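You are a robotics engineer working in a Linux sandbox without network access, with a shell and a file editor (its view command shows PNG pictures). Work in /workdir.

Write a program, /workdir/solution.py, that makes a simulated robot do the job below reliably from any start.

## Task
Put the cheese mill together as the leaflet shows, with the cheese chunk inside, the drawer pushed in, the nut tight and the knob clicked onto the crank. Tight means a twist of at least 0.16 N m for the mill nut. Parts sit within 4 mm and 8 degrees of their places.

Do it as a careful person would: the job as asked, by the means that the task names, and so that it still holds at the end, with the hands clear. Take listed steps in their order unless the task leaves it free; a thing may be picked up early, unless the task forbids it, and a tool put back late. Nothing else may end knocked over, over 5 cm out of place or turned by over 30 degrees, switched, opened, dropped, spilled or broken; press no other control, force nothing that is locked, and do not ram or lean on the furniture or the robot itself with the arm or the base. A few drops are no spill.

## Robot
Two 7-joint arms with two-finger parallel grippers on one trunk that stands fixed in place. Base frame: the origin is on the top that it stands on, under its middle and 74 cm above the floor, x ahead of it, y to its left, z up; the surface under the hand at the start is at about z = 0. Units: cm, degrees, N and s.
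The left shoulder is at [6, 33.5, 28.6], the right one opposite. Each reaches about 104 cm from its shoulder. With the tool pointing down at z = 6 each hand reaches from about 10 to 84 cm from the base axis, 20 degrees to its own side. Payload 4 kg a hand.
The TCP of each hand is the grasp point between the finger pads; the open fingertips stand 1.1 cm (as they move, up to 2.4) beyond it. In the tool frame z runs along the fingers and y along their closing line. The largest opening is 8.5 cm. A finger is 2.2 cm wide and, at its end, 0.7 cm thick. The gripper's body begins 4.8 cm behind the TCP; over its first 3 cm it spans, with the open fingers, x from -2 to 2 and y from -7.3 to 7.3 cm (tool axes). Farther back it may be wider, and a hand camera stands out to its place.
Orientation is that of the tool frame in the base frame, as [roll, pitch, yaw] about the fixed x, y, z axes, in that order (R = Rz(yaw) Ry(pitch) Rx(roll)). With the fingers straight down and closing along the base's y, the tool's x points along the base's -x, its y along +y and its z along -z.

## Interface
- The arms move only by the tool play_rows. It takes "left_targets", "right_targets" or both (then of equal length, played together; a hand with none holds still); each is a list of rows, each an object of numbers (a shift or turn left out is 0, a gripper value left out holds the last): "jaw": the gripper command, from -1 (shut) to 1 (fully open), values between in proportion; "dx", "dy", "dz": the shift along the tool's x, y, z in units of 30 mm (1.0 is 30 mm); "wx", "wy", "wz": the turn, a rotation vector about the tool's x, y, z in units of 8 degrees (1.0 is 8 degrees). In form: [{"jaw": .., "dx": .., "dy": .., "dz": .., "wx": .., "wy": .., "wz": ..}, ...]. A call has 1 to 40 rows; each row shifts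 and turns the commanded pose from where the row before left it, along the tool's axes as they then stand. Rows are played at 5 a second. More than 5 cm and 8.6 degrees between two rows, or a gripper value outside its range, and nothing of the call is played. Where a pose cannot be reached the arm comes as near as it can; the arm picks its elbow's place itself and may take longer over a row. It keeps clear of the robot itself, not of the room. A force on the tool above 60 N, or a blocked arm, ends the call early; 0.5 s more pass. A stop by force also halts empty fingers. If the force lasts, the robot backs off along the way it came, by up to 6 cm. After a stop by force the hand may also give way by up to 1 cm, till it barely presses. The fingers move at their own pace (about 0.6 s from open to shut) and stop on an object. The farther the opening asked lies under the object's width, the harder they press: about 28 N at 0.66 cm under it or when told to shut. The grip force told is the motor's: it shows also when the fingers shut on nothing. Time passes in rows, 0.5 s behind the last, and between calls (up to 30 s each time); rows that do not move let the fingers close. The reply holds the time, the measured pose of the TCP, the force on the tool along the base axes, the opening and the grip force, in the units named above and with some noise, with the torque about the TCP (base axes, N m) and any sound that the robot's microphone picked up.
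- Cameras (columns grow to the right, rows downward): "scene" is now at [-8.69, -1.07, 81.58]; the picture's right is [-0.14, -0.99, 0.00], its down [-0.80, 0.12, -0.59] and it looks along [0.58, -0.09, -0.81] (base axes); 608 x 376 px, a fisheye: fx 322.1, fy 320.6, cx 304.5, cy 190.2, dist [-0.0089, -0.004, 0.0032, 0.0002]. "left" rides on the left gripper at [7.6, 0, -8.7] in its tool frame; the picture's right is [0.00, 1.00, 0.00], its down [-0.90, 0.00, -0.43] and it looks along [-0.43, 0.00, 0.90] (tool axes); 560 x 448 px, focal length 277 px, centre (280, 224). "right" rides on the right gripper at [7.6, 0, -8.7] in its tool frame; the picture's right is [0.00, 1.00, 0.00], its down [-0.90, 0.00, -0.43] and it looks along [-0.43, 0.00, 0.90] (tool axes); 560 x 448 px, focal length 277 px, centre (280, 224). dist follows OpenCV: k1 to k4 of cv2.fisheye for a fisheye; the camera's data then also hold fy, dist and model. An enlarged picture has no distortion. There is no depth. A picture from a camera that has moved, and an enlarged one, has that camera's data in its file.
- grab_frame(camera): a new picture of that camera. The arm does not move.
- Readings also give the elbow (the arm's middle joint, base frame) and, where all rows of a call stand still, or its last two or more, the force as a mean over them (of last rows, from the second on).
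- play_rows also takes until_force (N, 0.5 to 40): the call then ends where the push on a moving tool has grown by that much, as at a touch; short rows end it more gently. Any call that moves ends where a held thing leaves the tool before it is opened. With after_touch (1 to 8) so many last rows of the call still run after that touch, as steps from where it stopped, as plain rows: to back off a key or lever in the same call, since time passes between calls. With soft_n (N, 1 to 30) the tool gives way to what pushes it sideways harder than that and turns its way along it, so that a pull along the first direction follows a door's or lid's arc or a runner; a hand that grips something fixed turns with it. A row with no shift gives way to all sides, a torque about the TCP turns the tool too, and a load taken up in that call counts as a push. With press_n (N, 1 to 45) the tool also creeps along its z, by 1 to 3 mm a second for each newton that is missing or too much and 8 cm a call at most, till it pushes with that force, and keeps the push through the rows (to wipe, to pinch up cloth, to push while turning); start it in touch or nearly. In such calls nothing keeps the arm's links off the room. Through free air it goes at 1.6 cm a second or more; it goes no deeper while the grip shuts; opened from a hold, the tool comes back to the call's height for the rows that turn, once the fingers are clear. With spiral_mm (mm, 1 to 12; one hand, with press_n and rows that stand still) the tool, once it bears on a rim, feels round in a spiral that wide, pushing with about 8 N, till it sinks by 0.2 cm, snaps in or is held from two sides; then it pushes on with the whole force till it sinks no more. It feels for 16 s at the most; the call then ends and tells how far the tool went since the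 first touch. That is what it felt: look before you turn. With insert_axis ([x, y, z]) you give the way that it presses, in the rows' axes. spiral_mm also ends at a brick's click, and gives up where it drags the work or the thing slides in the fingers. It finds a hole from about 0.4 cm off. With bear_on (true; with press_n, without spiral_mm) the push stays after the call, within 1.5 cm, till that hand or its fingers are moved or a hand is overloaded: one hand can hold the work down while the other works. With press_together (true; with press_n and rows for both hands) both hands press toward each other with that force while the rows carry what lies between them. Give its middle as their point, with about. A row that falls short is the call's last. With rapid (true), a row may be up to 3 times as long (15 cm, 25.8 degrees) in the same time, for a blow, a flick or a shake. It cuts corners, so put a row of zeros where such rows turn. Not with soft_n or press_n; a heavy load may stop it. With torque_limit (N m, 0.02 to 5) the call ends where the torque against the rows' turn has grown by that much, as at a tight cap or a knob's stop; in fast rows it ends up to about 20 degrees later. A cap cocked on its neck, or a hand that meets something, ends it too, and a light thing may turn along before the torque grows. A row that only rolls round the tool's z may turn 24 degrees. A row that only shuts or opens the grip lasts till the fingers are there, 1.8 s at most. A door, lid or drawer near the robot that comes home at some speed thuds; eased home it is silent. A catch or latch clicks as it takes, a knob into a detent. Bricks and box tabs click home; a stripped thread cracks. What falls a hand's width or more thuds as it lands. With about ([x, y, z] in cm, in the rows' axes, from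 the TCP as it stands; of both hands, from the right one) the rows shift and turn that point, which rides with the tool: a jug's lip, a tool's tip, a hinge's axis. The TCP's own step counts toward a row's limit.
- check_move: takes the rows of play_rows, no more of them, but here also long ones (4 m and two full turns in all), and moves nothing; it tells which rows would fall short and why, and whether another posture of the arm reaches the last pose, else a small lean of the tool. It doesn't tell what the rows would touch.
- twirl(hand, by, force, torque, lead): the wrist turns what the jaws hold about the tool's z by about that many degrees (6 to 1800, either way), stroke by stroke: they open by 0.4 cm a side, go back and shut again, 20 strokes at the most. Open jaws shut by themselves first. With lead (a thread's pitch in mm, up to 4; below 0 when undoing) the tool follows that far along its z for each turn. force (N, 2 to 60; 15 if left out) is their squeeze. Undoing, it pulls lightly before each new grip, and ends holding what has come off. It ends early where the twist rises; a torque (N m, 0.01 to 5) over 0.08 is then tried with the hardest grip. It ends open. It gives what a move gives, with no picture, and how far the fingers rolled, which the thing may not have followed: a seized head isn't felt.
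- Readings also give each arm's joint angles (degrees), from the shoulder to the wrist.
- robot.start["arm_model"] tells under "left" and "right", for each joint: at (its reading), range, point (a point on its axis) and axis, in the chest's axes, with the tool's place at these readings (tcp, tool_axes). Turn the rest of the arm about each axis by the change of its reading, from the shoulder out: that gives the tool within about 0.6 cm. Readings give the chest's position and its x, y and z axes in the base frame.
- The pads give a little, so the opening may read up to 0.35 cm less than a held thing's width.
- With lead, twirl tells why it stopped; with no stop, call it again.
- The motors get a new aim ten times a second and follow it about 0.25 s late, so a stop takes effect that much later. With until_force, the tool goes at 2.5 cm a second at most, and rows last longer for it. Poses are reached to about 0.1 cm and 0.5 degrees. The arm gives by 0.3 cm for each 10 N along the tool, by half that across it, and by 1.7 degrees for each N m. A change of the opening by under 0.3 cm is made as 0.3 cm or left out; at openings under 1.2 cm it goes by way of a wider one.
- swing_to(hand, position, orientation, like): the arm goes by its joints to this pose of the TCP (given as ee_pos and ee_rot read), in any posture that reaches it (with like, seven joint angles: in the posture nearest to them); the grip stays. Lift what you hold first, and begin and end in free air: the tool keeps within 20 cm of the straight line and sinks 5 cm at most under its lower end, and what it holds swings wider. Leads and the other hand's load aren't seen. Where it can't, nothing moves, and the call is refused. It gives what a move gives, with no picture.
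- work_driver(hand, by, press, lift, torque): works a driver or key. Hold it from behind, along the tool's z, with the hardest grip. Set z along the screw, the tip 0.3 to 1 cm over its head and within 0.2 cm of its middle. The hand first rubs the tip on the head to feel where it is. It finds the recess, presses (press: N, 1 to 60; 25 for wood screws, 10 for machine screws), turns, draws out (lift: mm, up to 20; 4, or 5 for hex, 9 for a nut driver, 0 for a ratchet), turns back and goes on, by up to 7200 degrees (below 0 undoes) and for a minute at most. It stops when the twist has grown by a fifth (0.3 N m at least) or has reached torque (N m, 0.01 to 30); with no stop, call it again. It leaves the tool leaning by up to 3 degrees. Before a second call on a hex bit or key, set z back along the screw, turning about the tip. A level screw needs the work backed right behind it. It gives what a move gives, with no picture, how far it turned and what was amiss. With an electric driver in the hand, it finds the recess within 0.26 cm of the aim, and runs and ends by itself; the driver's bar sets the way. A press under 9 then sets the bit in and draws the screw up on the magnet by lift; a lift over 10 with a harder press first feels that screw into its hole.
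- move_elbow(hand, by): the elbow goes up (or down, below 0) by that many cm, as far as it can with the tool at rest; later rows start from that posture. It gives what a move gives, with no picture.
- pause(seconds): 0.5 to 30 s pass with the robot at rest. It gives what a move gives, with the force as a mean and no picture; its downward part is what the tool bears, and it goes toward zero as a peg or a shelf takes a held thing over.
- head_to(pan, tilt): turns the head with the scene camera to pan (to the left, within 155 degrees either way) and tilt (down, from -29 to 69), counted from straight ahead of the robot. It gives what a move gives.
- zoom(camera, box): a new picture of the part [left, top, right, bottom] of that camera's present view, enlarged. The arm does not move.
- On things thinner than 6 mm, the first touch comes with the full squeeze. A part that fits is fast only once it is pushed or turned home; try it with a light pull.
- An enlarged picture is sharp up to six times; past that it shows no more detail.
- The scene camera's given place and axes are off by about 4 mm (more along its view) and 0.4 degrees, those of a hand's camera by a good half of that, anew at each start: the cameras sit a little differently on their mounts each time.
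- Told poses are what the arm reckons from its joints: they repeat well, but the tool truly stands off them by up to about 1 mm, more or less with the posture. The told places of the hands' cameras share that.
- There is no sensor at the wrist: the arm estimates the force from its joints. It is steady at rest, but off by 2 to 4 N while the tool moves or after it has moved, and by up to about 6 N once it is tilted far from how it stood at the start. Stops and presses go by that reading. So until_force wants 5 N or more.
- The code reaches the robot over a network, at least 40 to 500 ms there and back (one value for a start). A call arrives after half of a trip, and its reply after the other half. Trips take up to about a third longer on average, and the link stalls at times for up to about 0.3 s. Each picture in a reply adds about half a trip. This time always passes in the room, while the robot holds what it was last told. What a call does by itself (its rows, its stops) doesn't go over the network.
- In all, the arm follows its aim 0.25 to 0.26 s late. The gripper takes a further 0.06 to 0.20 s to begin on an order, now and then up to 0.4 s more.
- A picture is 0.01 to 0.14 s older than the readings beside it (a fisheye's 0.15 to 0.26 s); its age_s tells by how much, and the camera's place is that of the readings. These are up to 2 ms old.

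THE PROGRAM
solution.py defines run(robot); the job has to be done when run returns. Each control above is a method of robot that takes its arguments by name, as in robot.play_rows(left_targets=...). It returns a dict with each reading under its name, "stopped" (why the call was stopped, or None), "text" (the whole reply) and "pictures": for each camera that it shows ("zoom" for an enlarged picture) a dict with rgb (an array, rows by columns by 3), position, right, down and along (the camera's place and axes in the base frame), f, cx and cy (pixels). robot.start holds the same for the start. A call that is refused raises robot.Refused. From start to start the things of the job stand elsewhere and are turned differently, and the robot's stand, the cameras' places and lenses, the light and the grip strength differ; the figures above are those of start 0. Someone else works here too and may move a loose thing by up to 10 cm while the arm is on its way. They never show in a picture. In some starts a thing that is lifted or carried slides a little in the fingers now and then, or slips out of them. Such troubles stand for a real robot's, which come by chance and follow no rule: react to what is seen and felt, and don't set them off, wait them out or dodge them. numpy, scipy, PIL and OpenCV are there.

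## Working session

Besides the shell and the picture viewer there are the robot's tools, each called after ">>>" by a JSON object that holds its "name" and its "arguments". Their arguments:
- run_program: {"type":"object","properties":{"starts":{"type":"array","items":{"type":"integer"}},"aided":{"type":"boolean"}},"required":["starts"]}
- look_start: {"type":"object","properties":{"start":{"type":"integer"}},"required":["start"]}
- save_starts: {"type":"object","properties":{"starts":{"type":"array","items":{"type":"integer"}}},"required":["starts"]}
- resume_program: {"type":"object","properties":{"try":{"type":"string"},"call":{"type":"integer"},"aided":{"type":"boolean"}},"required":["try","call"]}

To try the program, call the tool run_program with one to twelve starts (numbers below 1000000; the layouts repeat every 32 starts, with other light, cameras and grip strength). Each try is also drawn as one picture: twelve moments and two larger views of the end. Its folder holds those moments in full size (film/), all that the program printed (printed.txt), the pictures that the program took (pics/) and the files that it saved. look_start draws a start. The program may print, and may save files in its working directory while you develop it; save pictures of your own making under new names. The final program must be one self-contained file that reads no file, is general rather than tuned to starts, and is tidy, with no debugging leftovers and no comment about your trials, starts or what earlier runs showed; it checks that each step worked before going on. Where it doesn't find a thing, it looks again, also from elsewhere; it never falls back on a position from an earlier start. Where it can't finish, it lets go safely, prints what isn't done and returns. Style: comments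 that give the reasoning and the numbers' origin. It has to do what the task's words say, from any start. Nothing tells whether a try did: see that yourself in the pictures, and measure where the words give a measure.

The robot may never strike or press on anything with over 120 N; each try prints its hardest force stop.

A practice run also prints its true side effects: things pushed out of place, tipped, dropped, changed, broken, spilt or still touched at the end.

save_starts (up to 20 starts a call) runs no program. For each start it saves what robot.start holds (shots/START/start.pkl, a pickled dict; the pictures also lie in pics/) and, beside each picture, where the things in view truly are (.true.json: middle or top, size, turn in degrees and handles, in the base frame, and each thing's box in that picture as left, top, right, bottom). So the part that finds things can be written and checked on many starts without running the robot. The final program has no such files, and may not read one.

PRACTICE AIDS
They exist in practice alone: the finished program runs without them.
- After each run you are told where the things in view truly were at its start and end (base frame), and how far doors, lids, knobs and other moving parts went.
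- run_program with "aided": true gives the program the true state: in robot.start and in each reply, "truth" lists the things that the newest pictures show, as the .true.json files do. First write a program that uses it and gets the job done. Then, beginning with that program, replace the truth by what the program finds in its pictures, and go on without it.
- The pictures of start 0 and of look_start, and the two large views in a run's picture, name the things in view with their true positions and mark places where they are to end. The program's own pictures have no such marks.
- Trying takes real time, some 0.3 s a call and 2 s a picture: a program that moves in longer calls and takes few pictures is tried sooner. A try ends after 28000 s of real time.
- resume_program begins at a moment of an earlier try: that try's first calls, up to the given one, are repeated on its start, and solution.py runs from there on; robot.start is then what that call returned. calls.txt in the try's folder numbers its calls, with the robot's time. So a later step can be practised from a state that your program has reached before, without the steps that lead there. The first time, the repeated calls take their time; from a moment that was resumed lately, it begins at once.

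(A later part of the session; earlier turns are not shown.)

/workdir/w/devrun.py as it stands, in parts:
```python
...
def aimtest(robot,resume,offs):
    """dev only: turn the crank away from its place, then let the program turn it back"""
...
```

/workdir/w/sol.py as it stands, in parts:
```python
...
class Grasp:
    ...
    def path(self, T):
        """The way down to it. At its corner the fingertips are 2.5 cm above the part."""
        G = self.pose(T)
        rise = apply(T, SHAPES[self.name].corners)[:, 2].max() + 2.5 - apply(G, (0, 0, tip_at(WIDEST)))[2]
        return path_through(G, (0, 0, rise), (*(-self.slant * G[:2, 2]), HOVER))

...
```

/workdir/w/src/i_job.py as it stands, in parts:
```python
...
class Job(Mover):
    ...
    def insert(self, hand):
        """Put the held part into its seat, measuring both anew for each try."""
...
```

```bash
cd /workdir; sh w/build.sh; cat > solution.py <<'E'
import sys
sys.path.insert(0,'/workdir/w')
import devrun
def run(robot):
    devrun.aimtest(robot,'/workdir/runs/045_start82/state_knob.pkl',offs=(3,-3,20))
E
grep -E '^== ' runs/045_start82/log.txt; cat w/src/i_job.py
```

```text
== drawer at call 50 cpu 47 mem 293 255
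== disc at call 106 cpu 56 mem 293 256
== cheese at call 178 cpu 72 mem 293 256
== barrel at call 241 cpu 81 mem 293 256
== plate at call 269 cpu 84 mem 293 256
== lid at call 297 cpu 85 mem 293 256
== crank at call 326 cpu 88 mem 293 257
== nut at call 355 cpu 91 mem 293 257
== knob at call 383 cpu 94 mem 293 257
== end at call 452 cpu 102 mem 293 257
# ------------------------------------------------------------------------------ moving parts

# The room that the drawer and the fingers need in front of the slot, in the mill's frame.
LANE = Shape(block(4, 17, -6, 6, 0, 8))
DRAG = 7        # how far a part is drawn out of a spot where no grasp reaches it: half the hand's span


def fit_held(view, name, T, pads):
    """Fit a held part that was last known at T. Between flat pads it can slide along them and
    swing about the closing line, and the cheese can turn on its pointed ends; the fit allows
    for that only where the picture asks for it."""
    shape = SHAPES[name]
    still = refine([view], shape, T, looseness(T, level=0.1, height=0.05, tip=0.5, turn=3), 0.25)
    starts = [T] + search(view, shape, raised(T, -0.5), 1.2, range(-24, 25, 6), frame=pads)
    slid = [refine([view], shape, U, looseness(U, 0.5, 0.1, 1.5, 6, pads[:3, :3]), 0.25) for U in starts]
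    if name == 'cheese':
        slid += [refine([view], shape, U, looseness(U, level=0.3, height=0.1, tip=1.5, turn=5), 0.25)
                 for U in search(view, shape, T, 0.5, range(-20, 21, 5))]
    # A shift along the line of sight changes the picture little, so far slides have to fit better.
    best = max(slid, key=lambda f: f.support - 0.05 * gap_between(f.pose, T)[0])
    return best if best.support > still.support + 0.07 + 0.05 * gap_between(best.pose, T)[0] else still


def uprights(name, T):
    """The poses in which a part that lies at T may be let go so as to end upright. Near the table
    the hand can tip by only 120 degrees and roll by 50, so a flat part that lies on its back, or
    the crank on its edge, is only brought well past its balance."""
    if name == 'crank' and 60 < lean(T) < 120:
        return [raised(resting(name, 4, roll * np.sign(T[2, 1])), drop) for drop in (0, 0.4, 0.8) for roll in (45, 55)]
    if name in ('disc', 'lid', 'crank') and lean(T) > 60:
        return [resting(name, tip) for tip in (45, -45, 55, -55, 65, -65)]
    return [resting(name)]


class Mover(Workplace):
    """Takes parts up, carries them and puts them down."""

    def seat_goals(self, name):
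        """The poses in which the part may leave the hand at the mill."""
        seat = self.scene.seat(name) @ pose((DRAWER_PUSH * (name == 'drawer'), 0, 0))
        return [seat @ pose(yaw=spin) for spin in range(0, 360, PERIOD.get(name, 15))]

    def free_spots(self, name, near, away=None):
        """Places round the mill where a part can stand, the best first; if asked, well `away` from a point."""
        scene, mill = self.scene, self.scene.poses['mill']
        spots = apply(mill, [(x, y, 0) for radius in (17, 22, 27, 33) for x, y in ring(radius, 20)])
        columns = spots[:, None] + [(0, 0, z) for z in (1, 8, 16, 24)]
        room = np.min([shape.distance(T, columns).min(1) for shape, T in scene.things(but=[name])]
                      + [scene.table.margin(spots)], 0)
        if 'drawer' not in scene.seated:
            room = np.minimum(room, LANE.distance(mill, spots) + 2)
        if away is not None:
            room[np.linalg.norm(spots - away, axis=1) < 20] = 0
        cost = (np.linalg.norm(spots - mill[:3, 3], axis=1) / 10 + np.linalg.norm(spots - near, axis=1) / 20
                - room.clip(None, 10))
        return [spots[i] for i in np.argsort(cost) if room[i] > SHAPES[name].radius + 3][:10]

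    def plan_to_seat(self, name, T):
        picks = lean(T) < 20 and self.planner.picks(name, GRIPS[name][0], T)
        return picks and self.planner.transfer(T, picks, self.seat_goals(name), True)

    def plan_to_table(self, name, T, rest, spots, onward=None):
        """A plan that takes a part from T into a rest on one of the spots, or None. `onward`
        tells from which poses its way goes on."""
        planner, step = self.planner, 45 if period_of(name, rest) == 360 else 15
        places = [[pose(spot, yaw) @ rest for yaw in range(0, 360, step)] for spot in spots]
        # A round part that lies flat can be tipped about any of its diameters.
        spins = range(0, 360, 30) if period_of(name, rest) == 360 and not period_of(name, T) else (0,)

        def transfer(picks, goals):
            return planner.transfer(T, picks, [goal @ pose(yaw=spin) for goal in goals for spin in spins], False)

        for picks in filter(None, (planner.picks(name, grip, T) for grip in GRIPS[name])):
            for goals in places:
                if onward and transfer(picks, goals):
                    if period_of(name, settled(name, rest)) == 360:
                        goals[:] = [goal for goal in goals if onward(name, settled(name, goal))]
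                    elif not onward(name, settled(name, goals[0])):
                        goals.clear()
                plan = transfer(picks, goals)
                if plan:
                    return plan
        return None

    def plan_upright(self, name, T, spots=None):
        """A plan that sets a part up on one of the spots, or where it lies, ready for its seat."""
        spots = spots or [middle_of(name, T) * [1, 1, 0]]
        return first(self.plan_to_table(name, T, rest, spots, self.plan_to_seat) for rest in uprights(name, T))

    def plan_aside(self, name, away=None):
        T = self.scene.poses[name]
        return self.plan_to_table(name, T, rests_like(name, T)[0], self.free_spots(name, T[:3, 3], away))

    def plan_for(self, name):
        """The next leg of a part's way: to its seat; or else upright onto the table; or else turned
        so that it can be set up; or else just into the open."""
        T = self.scene.poses[name]
        spots, rests = self.free_spots(name, T[:3, 3]), rests_like(name, T)
        rests = [rest for rest in rests if 20 < lean(rest) < lean(T) - 40] + rests[:int(lean(T) > 20)]
        return (self.plan_to_seat(name, T) or self.plan_upright(name, T, spots)
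                or first(self.plan_to_table(name, T, rest, spots[:4], self.plan_upright) for rest in rests)
                or self.plan_aside(name))

    def take(self, plan):
        """Look at the part, grip it and lift it. False if it lies otherwise than planned."""
        scene, hand, grasp = self.scene, plan.hand, plan.grasp
        name, grip = grasp.name, grasp.grip
        planned = scene.poses[name]
        hand.jaw(grip.opening)
        self.travel(hand, plan.posture)
        self.watch(hand)
        if gap_between(planned, scene.poses[name])[0] > 4:
            return False
        fit = self.inspect(hand, name, max(1, SHAPES[name].radius / 3), roughly=True)
        if not bears_out(name, fit, scene.poses[name]):
            self.search_for(name)
            return False
        scene.poses[name] = spun_like(name, fit.pose, planned)
        path = grasp.path(scene.poses[name])
        if (gap_between(planned, scene.poses[name])[1] > 20
                or not self.planner.can_follow(hand, path, grip.opening, **grasp.checks(scene.poses[name]))):
            return False

        # A last look from just above it, where a camera's error of angle counts least.
        hand.go(path[0])
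        hand.go(path[5])
        fit = self.inspect(hand, name, 0.5)
        if bears_out(name, fit, scene.poses[name]) and gap_between(fit.pose, scene.poses[name])[0] < 0.6:
            scene.poses[name], path = fit.pose, grasp.path(fit.pose)
            hand.go(path[6])
            if not hand.line(path[-1], 0.4, until_force=TOUCH + 2)['stopped']:
                hand.settle(path[-1], within=0.06)
                hand.jaw(0)
                if abs(hand.opening - grip.width + 0.1) < 0.4:
                    # The fingers push the part to their middle.
                    in_hand = inv(hand.pose) @ scene.poses.pop(name)
                    hand.in_hand = moved(in_hand, [0, -apply(in_hand, grip.point)[1], 0])
                    hand.holds, hand.grip = name, grip
                    scene.handled.add(name)
                else:
                    hand.jaw(grip.opening)
            hand.go(path[5], 1)
        hand.go(path[0])
        return hand.holds is not None

    def carry(self, hand, goals, to_seat):
        """Bring the held part over the goal that is best reached; gives that goal. If the part has
        slid or swung so that the fingers would meet the table first, the goal is raised."""
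        name = hand.holds
        for rise in (0,) if to_seat else (0, 0.5, 1, 2):
            paths = [self.planner.delivery(name, raised(goal, rise) @ inv(hand.in_hand), to_seat) for goal in goals]
            choice = self.planner.reach(paths, hand.grip.opening, [hand])
            if choice:
                self.travel(hand, choice[2])
                return choice[1][-1] @ hand.in_hand
        raise Trouble(f'the {name} cannot be brought there as it is held')

    def see_load(self, hand):
        """Measure how the part sits between the pads; False if it is not there. Where the picture leaves
        that open, the opening tells, which may read 0.35 under its width, and the last measure stands."""
        name, T = hand.holds, hand.pose @ hand.in_hand
        view = hand.look(middle_of(name, T) - [0, 0, 0.3], SHAPES[name].radius + 0.8)
        view.blockers += self.scene.things(but=['head'])
        fit = fit_held(view, name, T, hand.pose @ pose((0, 0, tip_at(hand.opening) - BITE), roll=90))
        if bears_out(name, fit, T):
            hand.in_hand = inv(hand.pose) @ spun_like(name, fit.pose, T)
            return True
        return hand.opening > hand.grip.width - 0.35

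    def let_go(self, hand, T):
        name, hand.holds = hand.holds, None
        hand.jaw(hand.grip.opening)
        self.scene.poses[name] = T

    def touch_down(self, hand, E, step=0.2):
        """Lower the hand to E. The last 3 mm are not guarded, because after a stop by force the
        hand gives way by as much, and the part would then fall when let go."""
        if not hand.line(raised(E, 0.2), step, until_force=TOUCH)['stopped']:
            hand.line(raised(E, -0.1), 0.1)

    def set_down(self, hand, goals):
        goal = self.carry(hand, goals, to_seat=False)
        self.see_load(hand)
        hand.go(raised(goal @ inv(hand.in_hand), 1.5))
        self.see_load(hand)
        E = goal @ inv(hand.in_hand)
        self.touch_down(hand, E)
        self.let_go(hand, settled(hand.holds, goal))
        hand.go(E @ pose((0, 0, -3)), 0.6)
        hand.go(raised(E, HOVER))

    def plan_drag(self, name):
        """A way for shut fingertips to come down on a part's middle and draw it toward the open:
        (hand, path, posture), or None."""
        scene, T = self.scene, self.scene.poses[name]
        middle, points = middle_of(name, T), apply(T, SHAPES[name].points)
        top = np.r_[middle[:2], points[np.linalg.norm((points - middle)[:, :2], axis=1) < 1.2, 2].max(initial=0)]
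        if top[2] == 0 or lowest(name, T) > APRON + 0.5:
            return None
        paths, costs = [], []
        for way in np.c_[ring(DRAG, 12), np.zeros(12)]:
            balls = np.c_[points, np.zeros(len(points))] + np.linspace([0, 0, 0.5, 0], [*way[:2], 0.5, 0], 4)[:, None]
            room = scene.clearance(balls, skip=[name])
            if room.min() < min(room[0], 0) - 0.3 or scene.table.margin(middle + way) < DRAG:
                continue
            for heading, tilt in itertools.product(range(0, 360, 30), (0, 20, 35, 50)):
                # It is the lower corner of the tilted fingertips (2.2 wide) that touches.
                start = tool(top, heading, tilt) @ pose((1.1 * (tilt > 0), 0, -tip_at(0)))
                paths.append(path_through(moved(start, way + [0, 0, 0.2]), -way, [0, 0, HOVER] - way))
                costs.append(np.linalg.norm(middle + way - scene.poses['mill'][:3, 3]) / 10 - room[-1] / 2 + tilt / 50)
        return self.planner.reach(paths, 0, self.hands, costs, skip=[name])

    def drag(self, name, hand, path, posture):
        """The fingertips grip better than the table, so a light press takes the part along."""
        hand.jaw(0)
        self.travel(hand, posture)
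        hand.go(raised(path[5], 1.5))
        hand.line(raised(path[5], -0.8), 0.15, until_force=TOUCH)
        self.scene.handled.add(name)
        way = (path[-1] - path[5])[:3, 3]
        hand.press_down(hand.rows_to(moved(hand.pose, way), 0.3), TOUCH)
        hand.go(raised(hand.pose, 2), 0.3)
        hand.go(raised(path[-1], HOVER))
        self.scene.poses[name] = moved(self.scene.poses[name], way)

    def back_off(self, hand):
        """After a trouble: lift the hand clear of everything and put what it holds on the table."""
        for _ in range(10):
            clear = hand.pose[2, 3] > HOVER and self.scene.clearance(placed(hand.balls(), hand.pose[None]))[0] > 1.5
            if clear or hand.line(raised(hand.pose, 2.5), 0.6, until_force=2 * TOUCH)['stopped']:
                break
        if hand.holds:
            name, T = hand.holds, hand.pose @ hand.in_hand
            rest = rests_like(name, T)[0]
            spots = self.free_spots(name, T[:3, 3])
            self.set_down(hand, [pose(spot, yaw) @ rest for spot in spots for yaw in range(0, 360, 45)])


# ---------------------------------------------------------------------------------- the job

SPINDLE = Shape(turned((0.39, SPINDLE_TOP - 3), (0.39, SPINDLE_TOP - 0.15), (0.3, SPINDLE_TOP)))
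HEXAGON = Shape(Solid(ring(0.866, 6, 30), [(1, 0), (1, 1)]), black=True)       # the plate's, above the lid
# The heights in the mill's frame at which a part's underside has to be lined up with something:
# the spindle's top, the disc's hub, the cheese and the ring, the hexagon's top, the pin's top.
GATES = {'disc': [SPINDLE_TOP], 'cheese': [7.4], 'barrel': [9.35, 6.8], 'plate': [SPINDLE_TOP],
         'lid': [15.95], 'crank': [15.95], 'nut': [SPINDLE_TOP], 'knob': [14.95 + PIN_TOP]}
# A part that rests on something beside its seat is at least 6 mm too high (the lid on the barrel's rim).
NEAR_SEAT = 0.45
IN_SLOT = 0.9       # the drawer only has to get past the slot's bevel, as it is pushed from there
THREAD = 0.8        # the nut slides down to this height above its seat before the thread takes
PITCH = 1.25        # mm; the thread is M8
TIGHT = 0.3         # N m; 0.16 is asked for, and the wrist's reading is off by up to 0.1


class Job(Mover):

    def see_seat(self, hand):
        """The held part's seat, from the thing that guides it, in the camera that sees the part."""
        scene, name = self.scene, hand.holds
        if name == 'knob':
            guide, shape, point, radius, turn = 'crank', SHAPES['crank'], (PIN_AT - 1, 0, 1), 3, 3
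        elif name == 'drawer':
< truncated lines 273-281 >
...    raise Trouble("the crank's pin is not where it was")
        seat = fit.pose @ inv(T) @ scene.seat(name) if fit.support > SURE else scene.seat(name)
        if name == 'crank':
            # The plate turns freely, and the crank's hole has only 5 degrees of play on it.
            loose, others = looseness(seat, level=0.05, height=0.1, turn=5), others + [(shape, fit.pose)]
            fit = likeliest(refine([view], HEXAGON, seat @ pose(yaw=yaw), loose, 0.15, others)
                            for yaw in range(-30, 30, 10))
            if fit.support > SURE + 0.2:
                return spun_like('plate', seat @ pose(yaw=bearing((inv(seat) @ fit.pose)[:, 0])), seat)
        return seat

    def slide_in(self, hand, E):
        """Lay the drawer on the base plate before the slot and slide it in. It has under 2 mm of
        headroom, so its height is felt rather than seen. At each side it has 1 mm, as much as the
        arm sticks and slips, so where a corner catches it is tried again a little to either side."""
        out, sideways = self.scene.poses['mill'][:3, :2].T
        mouth = moved(E, out * (DRAWER_SLIDE - 0.6))
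        if hand.line(raised(mouth, 0.5), 0.4, until_force=2 * TOUCH)['stopped']:
            return
        hand.press_down([{}] * 8, TOUCH)
        lift = [0, 0, (hand.pose - E)[2, 3] + 0.1]
        for shift in (0, 0.12, -0.12):
            hand.settle(moved(mouth, lift + shift * sideways), apply(hand.in_hand, (-4, 0, 0)), 0.06)
            hand.line(moved(E, lift + shift * sideways), 0.2, until_force=2 * TOUCH)
            if gap_between(hand.pose, E)[0] < IN_SLOT:
                return

    def lower_in(self, hand, E, seat):
        """Lower the held part, lining it up above each gate; where it bears on a rim, feel for the hole."""
        name = hand.holds
        for gate in GATES[name]:
            above = raised(E, gate + 0.3 - seat[2, 3])
            if hand.line(above, 0.4, until_force=TOUCH)['stopped']:
                return
            hand.settle(above, hand.in_hand[:3, 3])
        self.touch_down(hand, E)
        if name not in ('cheese', 'barrel') and hand.pose[2, 3] > E[2, 3] + NEAR_SEAT:
            hand.press_down([{}] * 5, 8, spiral_mm=3)       # the robot feels for a hole with 8 N
            if hand.pose[2, 3] < E[2, 3] + 0.7 * (gate - seat[2, 3]):
                hand.line(raised(E, 0.2), 0.2, until_force=TOUCH)

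    def insert(self, hand):
        """Put the held part into its seat, measuring both anew for each try."""
        scene, name = self.scene, hand.holds
        goal = self.carry(hand, self.seat_goals(name), to_seat=True)
        spin = inv(scene.seat(name)) @ goal @ pose((0, 0, THREAD * (name == 'nut')))
        hand.sound = ''
        for _ in range(4):
            path = self.planner.delivery(name, goal @ inv(hand.in_hand), True)
            if name == 'drawer':
                # The slot takes it from 1 degree nose up to 4 degrees nose down; aim between these.
                hand.go(raised(path[5], 1.8))
                seat = self.see_seat(hand) @ spin @ pose(pitch=-1.5)
            else:
                hand.go(path[0])
                seat = self.see_seat(hand) @ spin
                hand.go(raised(seat @ inv(hand.in_hand), entry_rise(name)))
            if not self.see_load(hand):
                raise Trouble(f'the {name} has slid out from between the pads')
            E = seat @ inv(hand.in_hand)
            if name == 'drawer':
                self.slide_in(hand, E)
            else:
                self.lower_in(hand, E, seat)
            allowed = {'drawer': IN_SLOT, 'nut': 0.3}.get(name, NEAR_SEAT)
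            # The cheese can turn between the fingers, and no seat lines it up.
            if gap_between(hand.pose, E)[0] > allowed or name == 'cheese':
                self.see_load(hand)
            left, turned_by = gap_between(hand.pose @ hand.in_hand, seat)
            if left < allowed and (turned_by < 4 or name != 'cheese'):
                break
            back = (path[5] - path[10])[:3, 3]
            hand.go(moved(hand.pose, back * (1 - left / np.linalg.norm(back))), 0.5)
        else:
            raise Trouble(f'the {name} stopped {left:.1f} cm short of its seat')
        if name == 'crank' and gap_between(seat, goal)[1] > 3:
            # Turn the plate with it, until it points as in the leaflet.
            hand.line(seat @ pose(yaw=bearing((inv(seat) @ goal)[:, 0])) @ inv(seat) @ hand.pose)
        self.let_go(hand, hand.pose @ hand.in_hand if name == 'drawer' else scene.seat(name))
        if name == 'nut':
            self.screw(hand)
        scene.seated.add(name)
        hand.go(raised(hand.pose, 2.5), 0.6)
        hand.go(raised(hand.pose, max(entry_rise(name), 6) - 2.5))

    def screw(self, hand):
        """Twirl the nut until the twist rises. That takes six turns; if it comes much sooner,
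        the nut is cocked, so it is undone and started anew."""
        turn = 0
        for _ in range(8):
            reply = hand.call('twirl', hand=hand.side, by=900, force=15, torque=TIGHT, lead=PITCH)
            turn += reply['fingers rolled']
            if 'rose to the torque' in reply['text']:
                if turn > 1200:
                    return
                hand.call('twirl', hand=hand.side, by=-turn - 180, force=30, lead=-PITCH)
                turn = 0
        raise Lost('the nut turns without getting tight')

    def aim_crank(self):
        """The nut may take the crank along. Turn that back by its arm, 60 degrees at a time, until
        it points as in the leaflet. 2 degrees are 2.5 mm at the knob, where the task allows 4."""
        scene, grip = self.scene, GRIPS['crank'][2]
        seat = scene.seat('crank')
        for _ in range(6):
            off = self.see_crank()
            if off is None:
                return
            T = scene.poses['crank'] = seat @ pose(yaw=off)
            if abs(off) < 2:
                return
            arc = [T @ pose(yaw=yaw) for yaw in np.linspace(0, -np.clip(off, -60, 60), 6)[1:]]
            grasps = [Grasp('crank', grip, line, tilt, 0) for line in grip.lines for tilt in (0, 10, 20, -10, -20)]
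            paths = [np.concatenate([grasp.path(T), [grasp.pose(U) for U in arc]]) for grasp in grasps]
            choice = self.planner.reach(paths, grip.opening, self.hands, skip=['crank'])
            if choice is None:
                print('No hand can reach to turn the crank back; going on.')
                return
            hand, path, posture = choice
            hand.jaw(grip.opening)
            self.travel(hand, posture)
            hand.go(path[6])
            if not hand.line(path[10], 0.4, until_force=TOUCH + 2)['stopped']:
                hand.jaw(grip.width - 0.2)
                for E in path[11:]:
                    if hand.line(E, 0.3, until_force=2 * TOUCH)['stopped']:
                        break
                hand.jaw(grip.opening)
            hand.go(raised(hand.pose, 2.5), 0.6)
            hand.go(raised(hand.pose, 5))

    def press_knob(self, hand):
        """Press on the knob's top with the shut fingertips, harder and harder, until it snaps."""
        top = self.scene.poses['knob'] @ pose((0, 0, SHAPES['knob'].corners[:, 2].max()))
        T = tool(top[:3, 3], bearing(hand.pose[:, 0])) @ pose((0, 0, -tip_at(0)))
        hand.jaw(0)
        hand.go(raised(T, 0.8), 0.6)
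        # The bare pin's top lies 1.8 lower.
        if not hand.line(raised(T, -1), 0.2, until_force=TOUCH)['stopped']:
            self.scene.poses.pop('knob')
            raise Trouble('the knob is not on its pin')
        for force in (15, 25, 35, 45, 45):
            if 'snap' not in hand.sound:
                hand.play([{}] * 10, press_n=force)
        hand.go(raised(T, 2), 0.6)
        hand.go(raised(T, 5))
        hand.jaw(WIDEST)
        if 'snap' not in hand.sound:
            raise Trouble('the knob did not click')

    def push_drawer(self):
        """Push the drawer home by its knob with the shut fingertips; where they stop tells how far it went."""
        scene = self.scene
        home, inward = apply(scene.seat('drawer'), (5.97, 0, 1.72)), -scene.poses['mill'][:3, 0]
        back, paths = -inward * (DRAWER_PUSH + 2), []
        for heading, tilt in itertools.product(bearing(inward) + np.arange(0, 360, 90), (0, 20, 35, -20)):
            T = tool(home, heading, tilt) @ pose((0, 0, 0.8 - tip_at(0)))
            if abs(T[:3, 2] @ inward) > 0.01 or tilt == 0:
                # The shut fingertips are 2.2 wide and, together, 1.4 thick.
                half = 1.1 * abs(T[:3, 0] @ inward) + 0.7 * abs(T[:3, 1] @ inward) + 0.8 * max(T[:3, 2] @ inward, 0)
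                paths.append(path_through(moved(T, -half * inward), back, back + [0, 0, HOVER]))
        choice = self.planner.reach(paths, 0, self.hands, skip=['drawer'])
        if choice is None:
            raise Trouble('no hand can reach to push the drawer')
        hand, path, q = choice
        hand.jaw(0)
        self.travel(hand, q)
        hand.go(path[5])
        for force in (TOUCH + 5, 25, 40):
            hand.line(moved(path[-1], 1.5 * inward), 0.2, until_force=force)
            left = (path[-1] - hand.pose)[:3, 3] @ inward
            if left < 0.3:
                break
        hand.go(path[5])
        hand.go(path[0])
        hand.jaw(WIDEST)
        if abs(left) > 0.6:
            raise Trouble(f'the drawer stands {left:.1f} cm out')
        scene.poses['drawer'] = scene.seat('drawer')
        return hand

    def confirm(self, hand, name):
        """Whether a part that was felt to go home is seen there, too. If not, it counts as loose
        again; only a drawer that stands out is left in its slot, to be pushed once more."""
        scene, T = self.scene, self.see_at_mill(name, hand)
        if T is None and self.search_for(name):
            T = scene.poses[name]
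        elif T is None:
            print(f'The {name} was felt to go home and is seen nowhere else; going on.')
            T = scene.seat(name)
        home = is_home(name, T, scene.seat(name))
        scene.poses[name] = scene.seat(name) if home else T
        if not home and (name != 'drawer' or gap_between(T, scene.seat(name))[0] > DRAWER_PUSH + 1):
            scene.seated.discard(name)
        return home

    def make_room(self, name, cleared):
        """No grasp reaches a part. Move a neighbour away that is not yet `cleared`, first one that
        alone is in the way; or else draw the part into the open, or else keep less far from
        what is fixed; then look again."""
        scene, at = self.scene, middle_of(name, self.scene.poses[name])
        gaps = {other: np.linalg.norm(scene.poses[other][:3, 3] - at)
                for other in scene.loose() if other not in cleared}

        def blocks(other):
            T = scene.poses.pop(other)
            plan, scene.poses[other] = self.plan_for(name), T
            return plan is not None

        near = [other for other in sorted(gaps, key=gaps.get) if gaps[other] < 25]
        for other in itertools.chain(filter(blocks, near), (other for other in near if gaps[other] < 15)):
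            if self.plan_aside(other, at):
                cleared.add(other)
                self.move(other, at)
                return
        way = self.plan_drag(name)
        if way:
            self.drag(name, *way)
        else:
            scene.margins.update(LEAST_MARGINS)
        self.search_for(name)

    def move(self, name, away=None):
        """Take a part to its seat, or only `away` from a point; gives the hand that did it."""
        scene, hand, last, cleared, misses = self.scene, None, None, {name}, 0
        for _ in range(16):
            try:
                if hand:
                    self.back_off(hand)
                if name in scene.seated:
                    return hand
                if name not in scene.poses and not self.search_for(name, last) and not self.search_for(name):
                    break
                plan = self.plan_for(name) if away is None else self.plan_aside(name, away)
                if plan is None:
                    self.make_room(name, cleared)
                    continue
                if name == 'knob' and not plan.stands:
                    self.aim_crank()
                hand = plan.hand
                if not self.take(plan):
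                    # After two misses it is in doubt how the part lies, or that it is the part at all.
                    misses += 1
                    if misses % 2 == 0:
                        self.search_for(name)
                    continue
                if not plan.stands:
                    self.insert(hand)
                    return hand
                self.set_down(hand, plan.stands)
                if away is not None:
                    return hand
                if lean(plan.stands[0]) > 20:
                    self.search_for(name)
            except Trouble as trouble:
                print(f'Trying again: {trouble}.')
                if isinstance(trouble, Lost):
                    scene.poses.pop(name, None)
                    last = hand.pose @ hand.in_hand
        else:
            raise Trouble(f'the {name} could not be brought to its place')
        raise Trouble(f'the {name} could not be found')

    def fit(self, name):
        scene = self.scene
        if name == 'drawer':
            for other in scene.loose():
                points = apply(scene.poses[other], SHAPES[other].points)
                if other != name and LANE.distance(scene.poses['mill'], points).min() < 0:
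                    self.move(other, away=apply(scene.poses['mill'], (8, 0, 0)))
        for _ in range(3):
            hand = self.move(name)
            try:
                if name == 'drawer':
                    hand = self.push_drawer()
                if name == 'knob':
                    self.press_knob(hand)
                if self.confirm(hand, name):
                    return
            except Trouble as trouble:
                print(f'Trying again: {trouble}.')
                for hand in self.hands:
                    self.back_off(hand)
                scene.seated.discard('knob')
        raise Trouble(f'the {name} does not stay in its place')

    def withdraw(self):
        """Put down what is still held and fold the arms away."""
        for hand, step in itertools.product(self.hands, (self.back_off, self.park)):
            try:
                step(hand)
            except (Trouble, self.robot.Refused) as trouble:
                print(f'While clearing away: {trouble}.')


def run(robot):
    job, done = Job(robot), []
    try:
        job.survey()
        for name in ORDER:
            job.fit(name)
            done.append(name)
        print('The mill is put together.')
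    except Exception as trouble:        # whatever stops the job, the hands still have to come clear
        print(f'Stopped: {trouble}. Not done: {", ".join(ORDER[len(done):])}.')
    job.withdraw()
```

>>> {"name": "resume_program", "arguments": {"try": "045_start82", "call": 383, "aided": true}}

```text
start 82: the program ran to its end; ended at 1065 s after 105 calls; force stops 0; side effects: none; picture: runs/046_start82/film.png
truly, at the start (base frame, cm): mill drawer middle [73.2, 12.0, 1.7], turned -118.0 degrees; grating disc middle [96.1, 3.2, 0.8], turned -15.0 degrees; cheese chunk middle [71.2, -0.3, 1.7], turned 10.0 degrees; mill barrel middle [81.8, -5.1, 3.5], turned -90.0 degrees; press plate middle [60.7, 13.9, 3.3], turned 13.0 degrees; mill lid middle [36.9, 18.8, 1.3], turned -111.0 degrees; mill crank middle [40.8, 7.9, 0.9], turned 147.0 degrees; crank knob middle [37.1, -1.8, 1.3], turned 176.0 degrees; mill nut middle [25.9, -15.9, 0.7], turned -57.0 degrees; leaflet middle [54.7, -26.5, 13.3], turned -176.0 degrees
truly, at the end (base frame, cm): mill drawer middle [59.9, -1.5, 2.7], turned -180.0 degrees; grating disc middle [60.1, -3.0, 6.6], turned 13.0 degrees; cheese chunk middle [58.0, -3.0, 7.7], turned 180.0 degrees; mill barrel middle [60.0, -3.0, 9.5], turned -60.0 degrees; press plate middle [60.0, -3.0, 12.7], turned 16.0 degrees; mill lid middle [60.1, -3.0, 13.7], turned -156.0 degrees; mill crank middle [56.9, -4.1, 15.9], turned -161.0 degrees; crank knob middle [37.1, -1.8, 1.3], turned 176.0 degrees; mill nut middle [60.0, -3.0, 16.8], turned -26.0 degrees; leaflet middle [54.7, -26.5, 13.3], turned -176.0 degrees
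EXC Barred('there is no free way for the left arm')
While clearing away: the left arm took another posture.
```

```bash
cd /workdir; cut -c1-200 runs/046_start82/log.txt | grep -vE '^\s+fit' | tail -120
```

```text
#401 t937 l jaw1.00  [51.40 5.07 25.58] [175.1 -3.8 21.3] F[0 1 0] o8.47 
#402 swing_to REFUSED it found no way there; nothing moved
#403 swing_to REFUSED it found no way there; nothing moved
#404 t939 l swing_to  [38.61 -1.14 19.26] [-178.9 25.6 19.4] F[1 3 0] o8.47 q[41 39 14 78 -27 83 -40] 
#405 t940 r jaw1.00  [37.20 -26.33 68.68] [171.9 -54.5 12.8] F[-3 -1 2] o8.53 
#406 swing_to REFUSED it found no way there; nothing moved
#407 t943 l swing_to  [36.74 -5.13 27.98] [-162.6 8.1 17.1] F[-2 1 -0] o8.47 q[58 42 18 54 -10 104 -59] 
#408 t947 l swing_to  [59.04 4.23 30.95] [-179.7 -20.1 -59.7] F[0 2 0] o8.47 q[-8 43 -66 69 36 70 10] 
@@ off None
@@ truth {'cheese': ('[58.00 -3.00 7.70]', 180), 'crank': ('[56.60 -3.20 15.90]', -178), 'nut': ('[60.00 -3.00 16.80]', -26), 'plate': ('[60.00 -3.00 12.70]', 1), 'disc': ('[60.10 -3.00 6.60]', 13), '
> aim_crank
#409 t948 l jaw1.00  [59.04 4.23 30.92] [-179.7 -20.0 -59.7] F[0 2 -0] o8.47 
#410 swing_to REFUSED it found no way there; nothing moved
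#411 swing_to REFUSED it found no way there; nothing moved
#412 swing_to REFUSED it found no way there; nothing moved
#413 t950 l jaw1.00  [59.04 4.23 30.93] [-179.7 -20.0 -59.7] F[0 2 -0] o8.47 
#414 t954 l swing_to  [58.29 -7.21 25.86] [-176.5 2.1 -31.8] F[-1 1 -0] o8.47 q[36 62 -23 14 24 108 -9] 
#415 t957 l swing_to  [60.19 7.40 36.59] [-173.2 -17.4 -36.7] F[0 1 0] o8.53 q[4 33 -47 63 33 77 -10] 
#416 swing_to REFUSED it found no way there; nothing moved
#417 t958 l jaw1.00  [60.20 7.37 36.57] [-173.2 -17.4 -36.7] F[0 1 0] o8.47 
#418 t961 l swing_to  [58.46 -3.03 31.12] [-179.9 -19.9 0.1] F[0 -0 1] o8.47 q[37 35 -8 60 19 71 -47] 
@@ off 1.8512615265241268
@@ truth {'cheese': ('[58.00 -3.00 7.70]', 180), 'crank': ('[56.60 -3.20 15.90]', -178), 'nut': ('[60.00 -3.00 16.80]', -26), 'plate': ('[60.00 -3.00 12.70]', 1), 'disc': ('[60.10 -3.00 6.60]', 13), '
> aim_crank
#420 t963 l jaw1.00  [58.46 -3.02 31.10] [-180.0 -19.9 0.0] F[0 -0 1] o8.47 
#421 t965 l swing_to  [58.44 -3.00 31.07] [179.9 -19.7 0.0] F[0 1 1] o8.47 q[49 35 18 61 1 69 -36] 
@@ off 4.889305718146751
@@ truth {'cheese': ('[58.00 -3.00 7.70]', 180), 'crank': ('[56.60 -3.20 15.90]', -178), 'nut': ('[60.00 -3.00 16.80]', -26), 'plate': ('[60.00 -3.00 12.70]', 1), 'disc': ('[60.10 -3.00 6.60]', 13), '
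#423 t968 l jaw-0.39  [58.45 -3.01 31.11] [179.9 -20.1 0.0] F[0 0 1] o2.55 
#424 t970 l swing_to  [54.36 -3.19 31.65] [179.7 -9.9 1.8] F[-0 2 1] o2.55 q[47 36 15 55 -3 82 -37] 
#425 t972 l 6r  [54.41 -3.14 19.77] [179.7 -9.9 1.8] F[0 1 0] o2.55 
#426 t974 l 6r {'until_force': 9} [54.34 -3.19 17.67] [179.7 -9.9 1.8] F[0 2 1] o2.55 
#427 t976 l jaw-0.74  [54.34 -3.18 17.66] [179.7 -9.9 1.8] F[0 2 1] o1.39 
#428 t977 l 1r {'until_force': 14} [54.33 -3.09 17.66] [179.7 -9.9 0.8] F[-0 1 2] o1.39 
#429 t978 l 1r {'until_force': 14} [54.38 -2.96 17.65] [179.9 -10.0 -0.1] F[-1 2 3] o1.39 
#430 t978 l 1r {'until_force': 14} [54.38 -2.87 17.66] [179.8 -10.2 -1.0] F[0 0 3] o1.39 
#431 t979 l 1r {'until_force': 14} [54.37 -2.77 17.65] [179.8 -10.2 -2.0] F[-0 1 4] o1.39 
#432 t980 l 1r {'until_force': 14} [54.39 -2.70 17.64] [179.7 -10.2 -2.9] F[0 1 5] o1.39 
#433 t982 l jaw-0.39  [54.39 -2.67 17.62] [179.9 -10.2 -3.1] F[-0 1 1] o2.64 
#434 t983 l 5r  [54.38 -2.63 20.01] [179.8 -10.2 -3.1] F[-1 1 0] o2.64 
#435 t985 l 3r  [54.40 -2.71 25.00] [179.8 -10.2 -3.1] F[1 0 0] o2.64 
#436 t986 l jaw1.00  [54.41 -2.71 24.96] [179.9 -10.2 -3.1] F[1 0 0] o8.53 
#437 t987 l swing_to  [58.41 -2.95 31.09] [-179.9 -19.9 0.1] F[1 0 1] o8.53 q[49 35 16 61 3 69 -37] 
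@@ off -0.3150944196538503
@@ truth {'cheese': ('[58.00 -3.00 7.70]', 180), 'crank': ('[56.70 -2.80 15.90]', 177), 'nut': ('[60.00 -3.00 16.80]', -26), 'plate': ('[60.00 -3.00 12.70]', 1), 'disc': ('[60.10 -3.00 6.60]', 13), 'l
> aim_crank
#439 t990 l jaw1.00  [58.40 -2.94 31.05] [-179.9 -19.9 0.1] F[1 0 2] o8.53 
#440 t991 l swing_to  [58.40 -2.94 31.05] [-179.9 -19.9 0.1] F[1 0 2] o8.53 q[49 35 16 61 3 69 -37] 
@@ off -3.3688972553382017
@@ truth {'cheese': ('[58.00 -3.00 7.70]', 180), 'crank': ('[56.70 -2.80 15.90]', 177), 'nut': ('[60.00 -3.00 16.80]', -26), 'plate': ('[60.00 -3.00 12.70]', 1), 'disc': ('[60.10 -3.00 6.60]', 13), 'l
#442 t994 l jaw-0.39  [58.43 -3.04 31.03] [-179.9 -19.9 0.1] F[-0 0 1] o2.55 
#443 t996 l swing_to  [54.13 -2.66 31.73] [-179.9 -20.0 -3.5] F[1 0 0] o2.55 q[52 29 16 70 4 66 -37] 
#444 t997 l 6r  [54.16 -2.67 19.77] [-179.9 -19.9 -3.4] F[0 2 2] o2.55 
#445 t999 l 6r {'until_force': 9} [54.14 -2.56 17.69] [-179.9 -19.9 -3.5] F[1 1 2] o2.55 
#446 t1000 l jaw-0.74  [54.14 -2.55 17.74] [-179.9 -19.9 -3.4] F[1 1 1] o1.39 
#447 t1001 l 1r {'until_force': 14} [54.14 -2.64 17.73] [-179.8 -20.0 -2.8] F[1 2 2] o1.39 
#448 t1002 l 1r {'until_force': 14} [54.11 -2.79 17.75] [-179.7 -20.1 -2.2] F[1 3 3] o1.39 
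#449 t1003 l 1r {'until_force': 14} [54.13 -2.86 17.73] [-179.6 -20.1 -1.6] F[-1 2 4] o1.39 
#450 t1004 l 1r {'until_force': 14} [54.15 -2.93 17.71] [-180.0 -20.2 -0.8] F[-1 2 4] o1.39 
#451 t1005 l 1r {'until_force': 14} [54.14 -2.97 17.71] [-180.0 -20.4 -0.3] F[1 2 5] o1.39 
#452 t1007 l jaw-0.39  [54.14 -2.98 17.69] [-180.0 -20.3 -0.3] F[-1 1 3] o2.64 
#453 t1008 l 5r  [54.06 -2.99 20.06] [-180.0 -20.3 -0.3] F[1 0 1] o2.64 
#454 t1010 l 3r  [54.05 -2.98 25.09] [-180.0 -20.3 -0.3] F[-0 1 0] o2.64 
#455 t1011 l jaw1.00  [54.04 -2.97 25.05] [-180.0 -20.3 -0.3] F[-1 1 0] o8.53 
#456 t1013 l swing_to  [58.48 -2.98 31.02] [179.9 -19.9 0.3] F[-0 -0 2] o8.53 q[49 35 18 61 2 69 -37] 
@@ off -0.34496957347889157
@@ truth {'cheese': ('[58.00 -3.00 7.70]', 180), 'crank': ('[56.70 -3.00 15.90]', 180), 'nut': ('[60.00 -3.00 16.80]', -26), 'plate': ('[60.00 -3.00 12.70]', 0), 'disc': ('[60.10 -3.00 6.60]', 13), 'l
> aim_crank
#458 t1016 l jaw1.00  [58.47 -3.03 31.10] [179.9 -19.9 0.3] F[0 0 1] o8.53 
#459 t1016 l swing_to  [58.47 -3.03 31.10] [179.9 -19.9 0.3] F[1 0 1] o8.53 q[49 35 18 61 2 69 -37] 
@@ off -20.16236158155385
@@ truth {'cheese': ('[58.00 -3.00 7.70]', 180), 'crank': ('[56.70 -3.00 15.90]', 180), 'nut': ('[60.00 -3.00 16.80]', -26), 'plate': ('[60.00 -3.00 12.70]', 0), 'disc': ('[60.10 -3.00 6.60]', 13), 'l
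#461 t1020 l jaw-0.39  [58.47 -3.03 31.10] [179.9 -19.9 0.3] F[1 0 1] o2.61 
#462 t1021 l swing_to  [54.10 -2.93 31.74] [179.9 -19.9 -0.2] F[1 1 2] o2.61 q[54 30 18 69 4 67 -40] 
#463 t1022 l 6r  [54.16 -3.03 19.73] [-180.0 -19.8 -0.2] F[-0 1 0] o2.61 
#464 t1024 l 6r {'until_force': 9} [54.12 -2.95 17.69] [-180.0 -19.8 -0.2] F[1 0 1] o2.61 
#465 t1026 l jaw-0.74  [54.12 -2.93 17.69] [-180.0 -19.8 -0.2] F[1 1 2] o1.39 
#466 t1027 l 2r {'until_force': 14} [54.13 -3.38 17.69] [-179.9 -20.1 3.8] F[-1 2 2] o1.39 
#467 t1028 l 2r {'until_force': 14} [54.18 -3.83 17.74] [-179.9 -20.0 7.6] F[-0 1 2] o1.39 
#468 t1029 l 2r {'until_force': 14} [54.22 -4.19 17.74] [-180.0 -19.9 11.7] F[1 1 3] o1.39 
#469 t1030 l 2r {'until_force': 14} [54.35 -4.64 17.67] [179.9 -19.8 15.9] F[0 2 2] o1.39 
#470 t1032 l 2r {'until_force': 14} [54.43 -4.97 17.71] [179.9 -19.8 19.6] F[1 1 2] o1.39 
#471 t1033 l jaw-0.39  [54.42 -4.96 17.69] [-180.0 -19.8 20.0] F[0 1 1] o2.64 
#472 t1034 l 5r  [54.44 -4.99 20.22] [179.9 -19.8 20.1] F[0 1 1] o2.64 
#473 t1036 l 3r  [54.46 -5.02 25.22] [179.9 -19.8 20.1] F[-0 0 1] o2.64 
#474 t1037 l jaw1.00  [54.45 -5.03 25.17] [179.9 -19.8 20.1] F[-0 0 1] o8.53 
#475 t1039 l swing_to  [58.49 -2.96 31.09] [179.9 -20.0 0.3] F[-0 1 1] o8.53 q[49 35 18 61 2 69 -37] 
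@@ off -1.0928809876782197
@@ truth {'cheese': ('[58.00 -3.00 7.70]', 180), 'crank': ('[56.90 -4.10 15.90]', -161), 'nut': ('[60.00 -3.00 16.80]', -26), 'plate': ('[60.00 -3.00 12.70]', 16), 'disc': ('[60.10 -3.00 6.60]', 13), 
> aim_crank
#477 t1042 l jaw1.00  [58.48 -2.97 31.06] [179.9 -20.0 0.3] F[-0 1 1] o8.53 
#478 t1043 l swing_to  [58.48 -2.98 31.06] [179.9 -20.0 0.3] F[-0 1 1] o8.53 q[49 35 18 61 2 69 -37] 
@@ off 19.139351967651216
@@ truth {'cheese': ('[58.00 -3.00 7.70]', 180), 'crank': ('[56.90 -4.10 15.90]', -161), 'nut': ('[60.00 -3.00 16.80]', -26), 'plate': ('[60.00 -3.00 12.70]', 16), 'disc': ('[60.10 -3.00 6.60]', 13), 
#480 t1046 l jaw-0.39  [58.49 -2.97 31.08] [179.9 -20.1 0.2] F[-0 1 1] o2.64 
#481 t1048 l swing_to  [54.46 -4.91 31.73] [179.9 -19.9 19.2] F[-2 0 1] o2.64 q[62 38 34 57 -4 78 -55] 
#482 t1050 l swing_to  [59.22 3.56 42.31] [-178.8 -33.1 2.9] F[0 0 2] o2.64 q[61 24 35 66 6 66 -36] 
#483 t1052 l swing_to  [54.40 -4.94 31.64] [-179.9 -20.3 19.2] F[1 1 1] o2.64 q[62 38 33 57 -3 77 -56] 
#484 t1055 l swing_to  [43.44 14.91 20.48] [-172.4 -6.4 21.2] F[-0 2 1] o2.64 q[55 24 32 100 -3 60 -46] 
!! Trouble in aim_crank : there is no free way for the left arm
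Traceback (most recent call last):
  File "/workdir/w/devrun.py", line 207, in aimtest
    S.SEATS['crank']=seat@S.pose(yaw=o); job.aim_crank(); S.SEATS['crank']=seat; job.aim_crank()
                                                                                 ~~~~~~~~~~~~~^^
  File "/workdir/w/devrun.py", line 103, in g
    try: r=fn(self,*a,**k)
           ~~^^^^^^^^^^^^^
  File "/workdir/w/sol.py", line 2097, in aim_crank
    self.travel(hand, posture)
    ~~~~~~~~~~~^^^^^^^^^^^^^^^
  File "/workdir/w/sol.py", line 1436, in travel
    raise Barred(f'there is no free way for the {hand.side} arm')
sol.Barred: there is no free way for the left arm

> back_off right
> back_off left
#485 swing_to REFUSED it found no way there; nothing moved
#486 t1059 l swing_to  [19.17 -16.65 8.24] [159.9 58.7 -0.4] F[-1 2 0] o2.64 q[26 68 -36 84 -27 61 -41] 
#487 t1062 l swing_to  [28.05 -0.15 23.98] [-165.1 32.4 12.3] F[-0 2 -2] o2.64 q[38 38 -9 76 -13 96 -53] 
#488 t1064 l swing_to  [54.42 4.98 31.79] [-179.7 -20.0 -19.1] F[-1 0 1] o2.64 q[31 21 -2 82 7 58 -16] 
```

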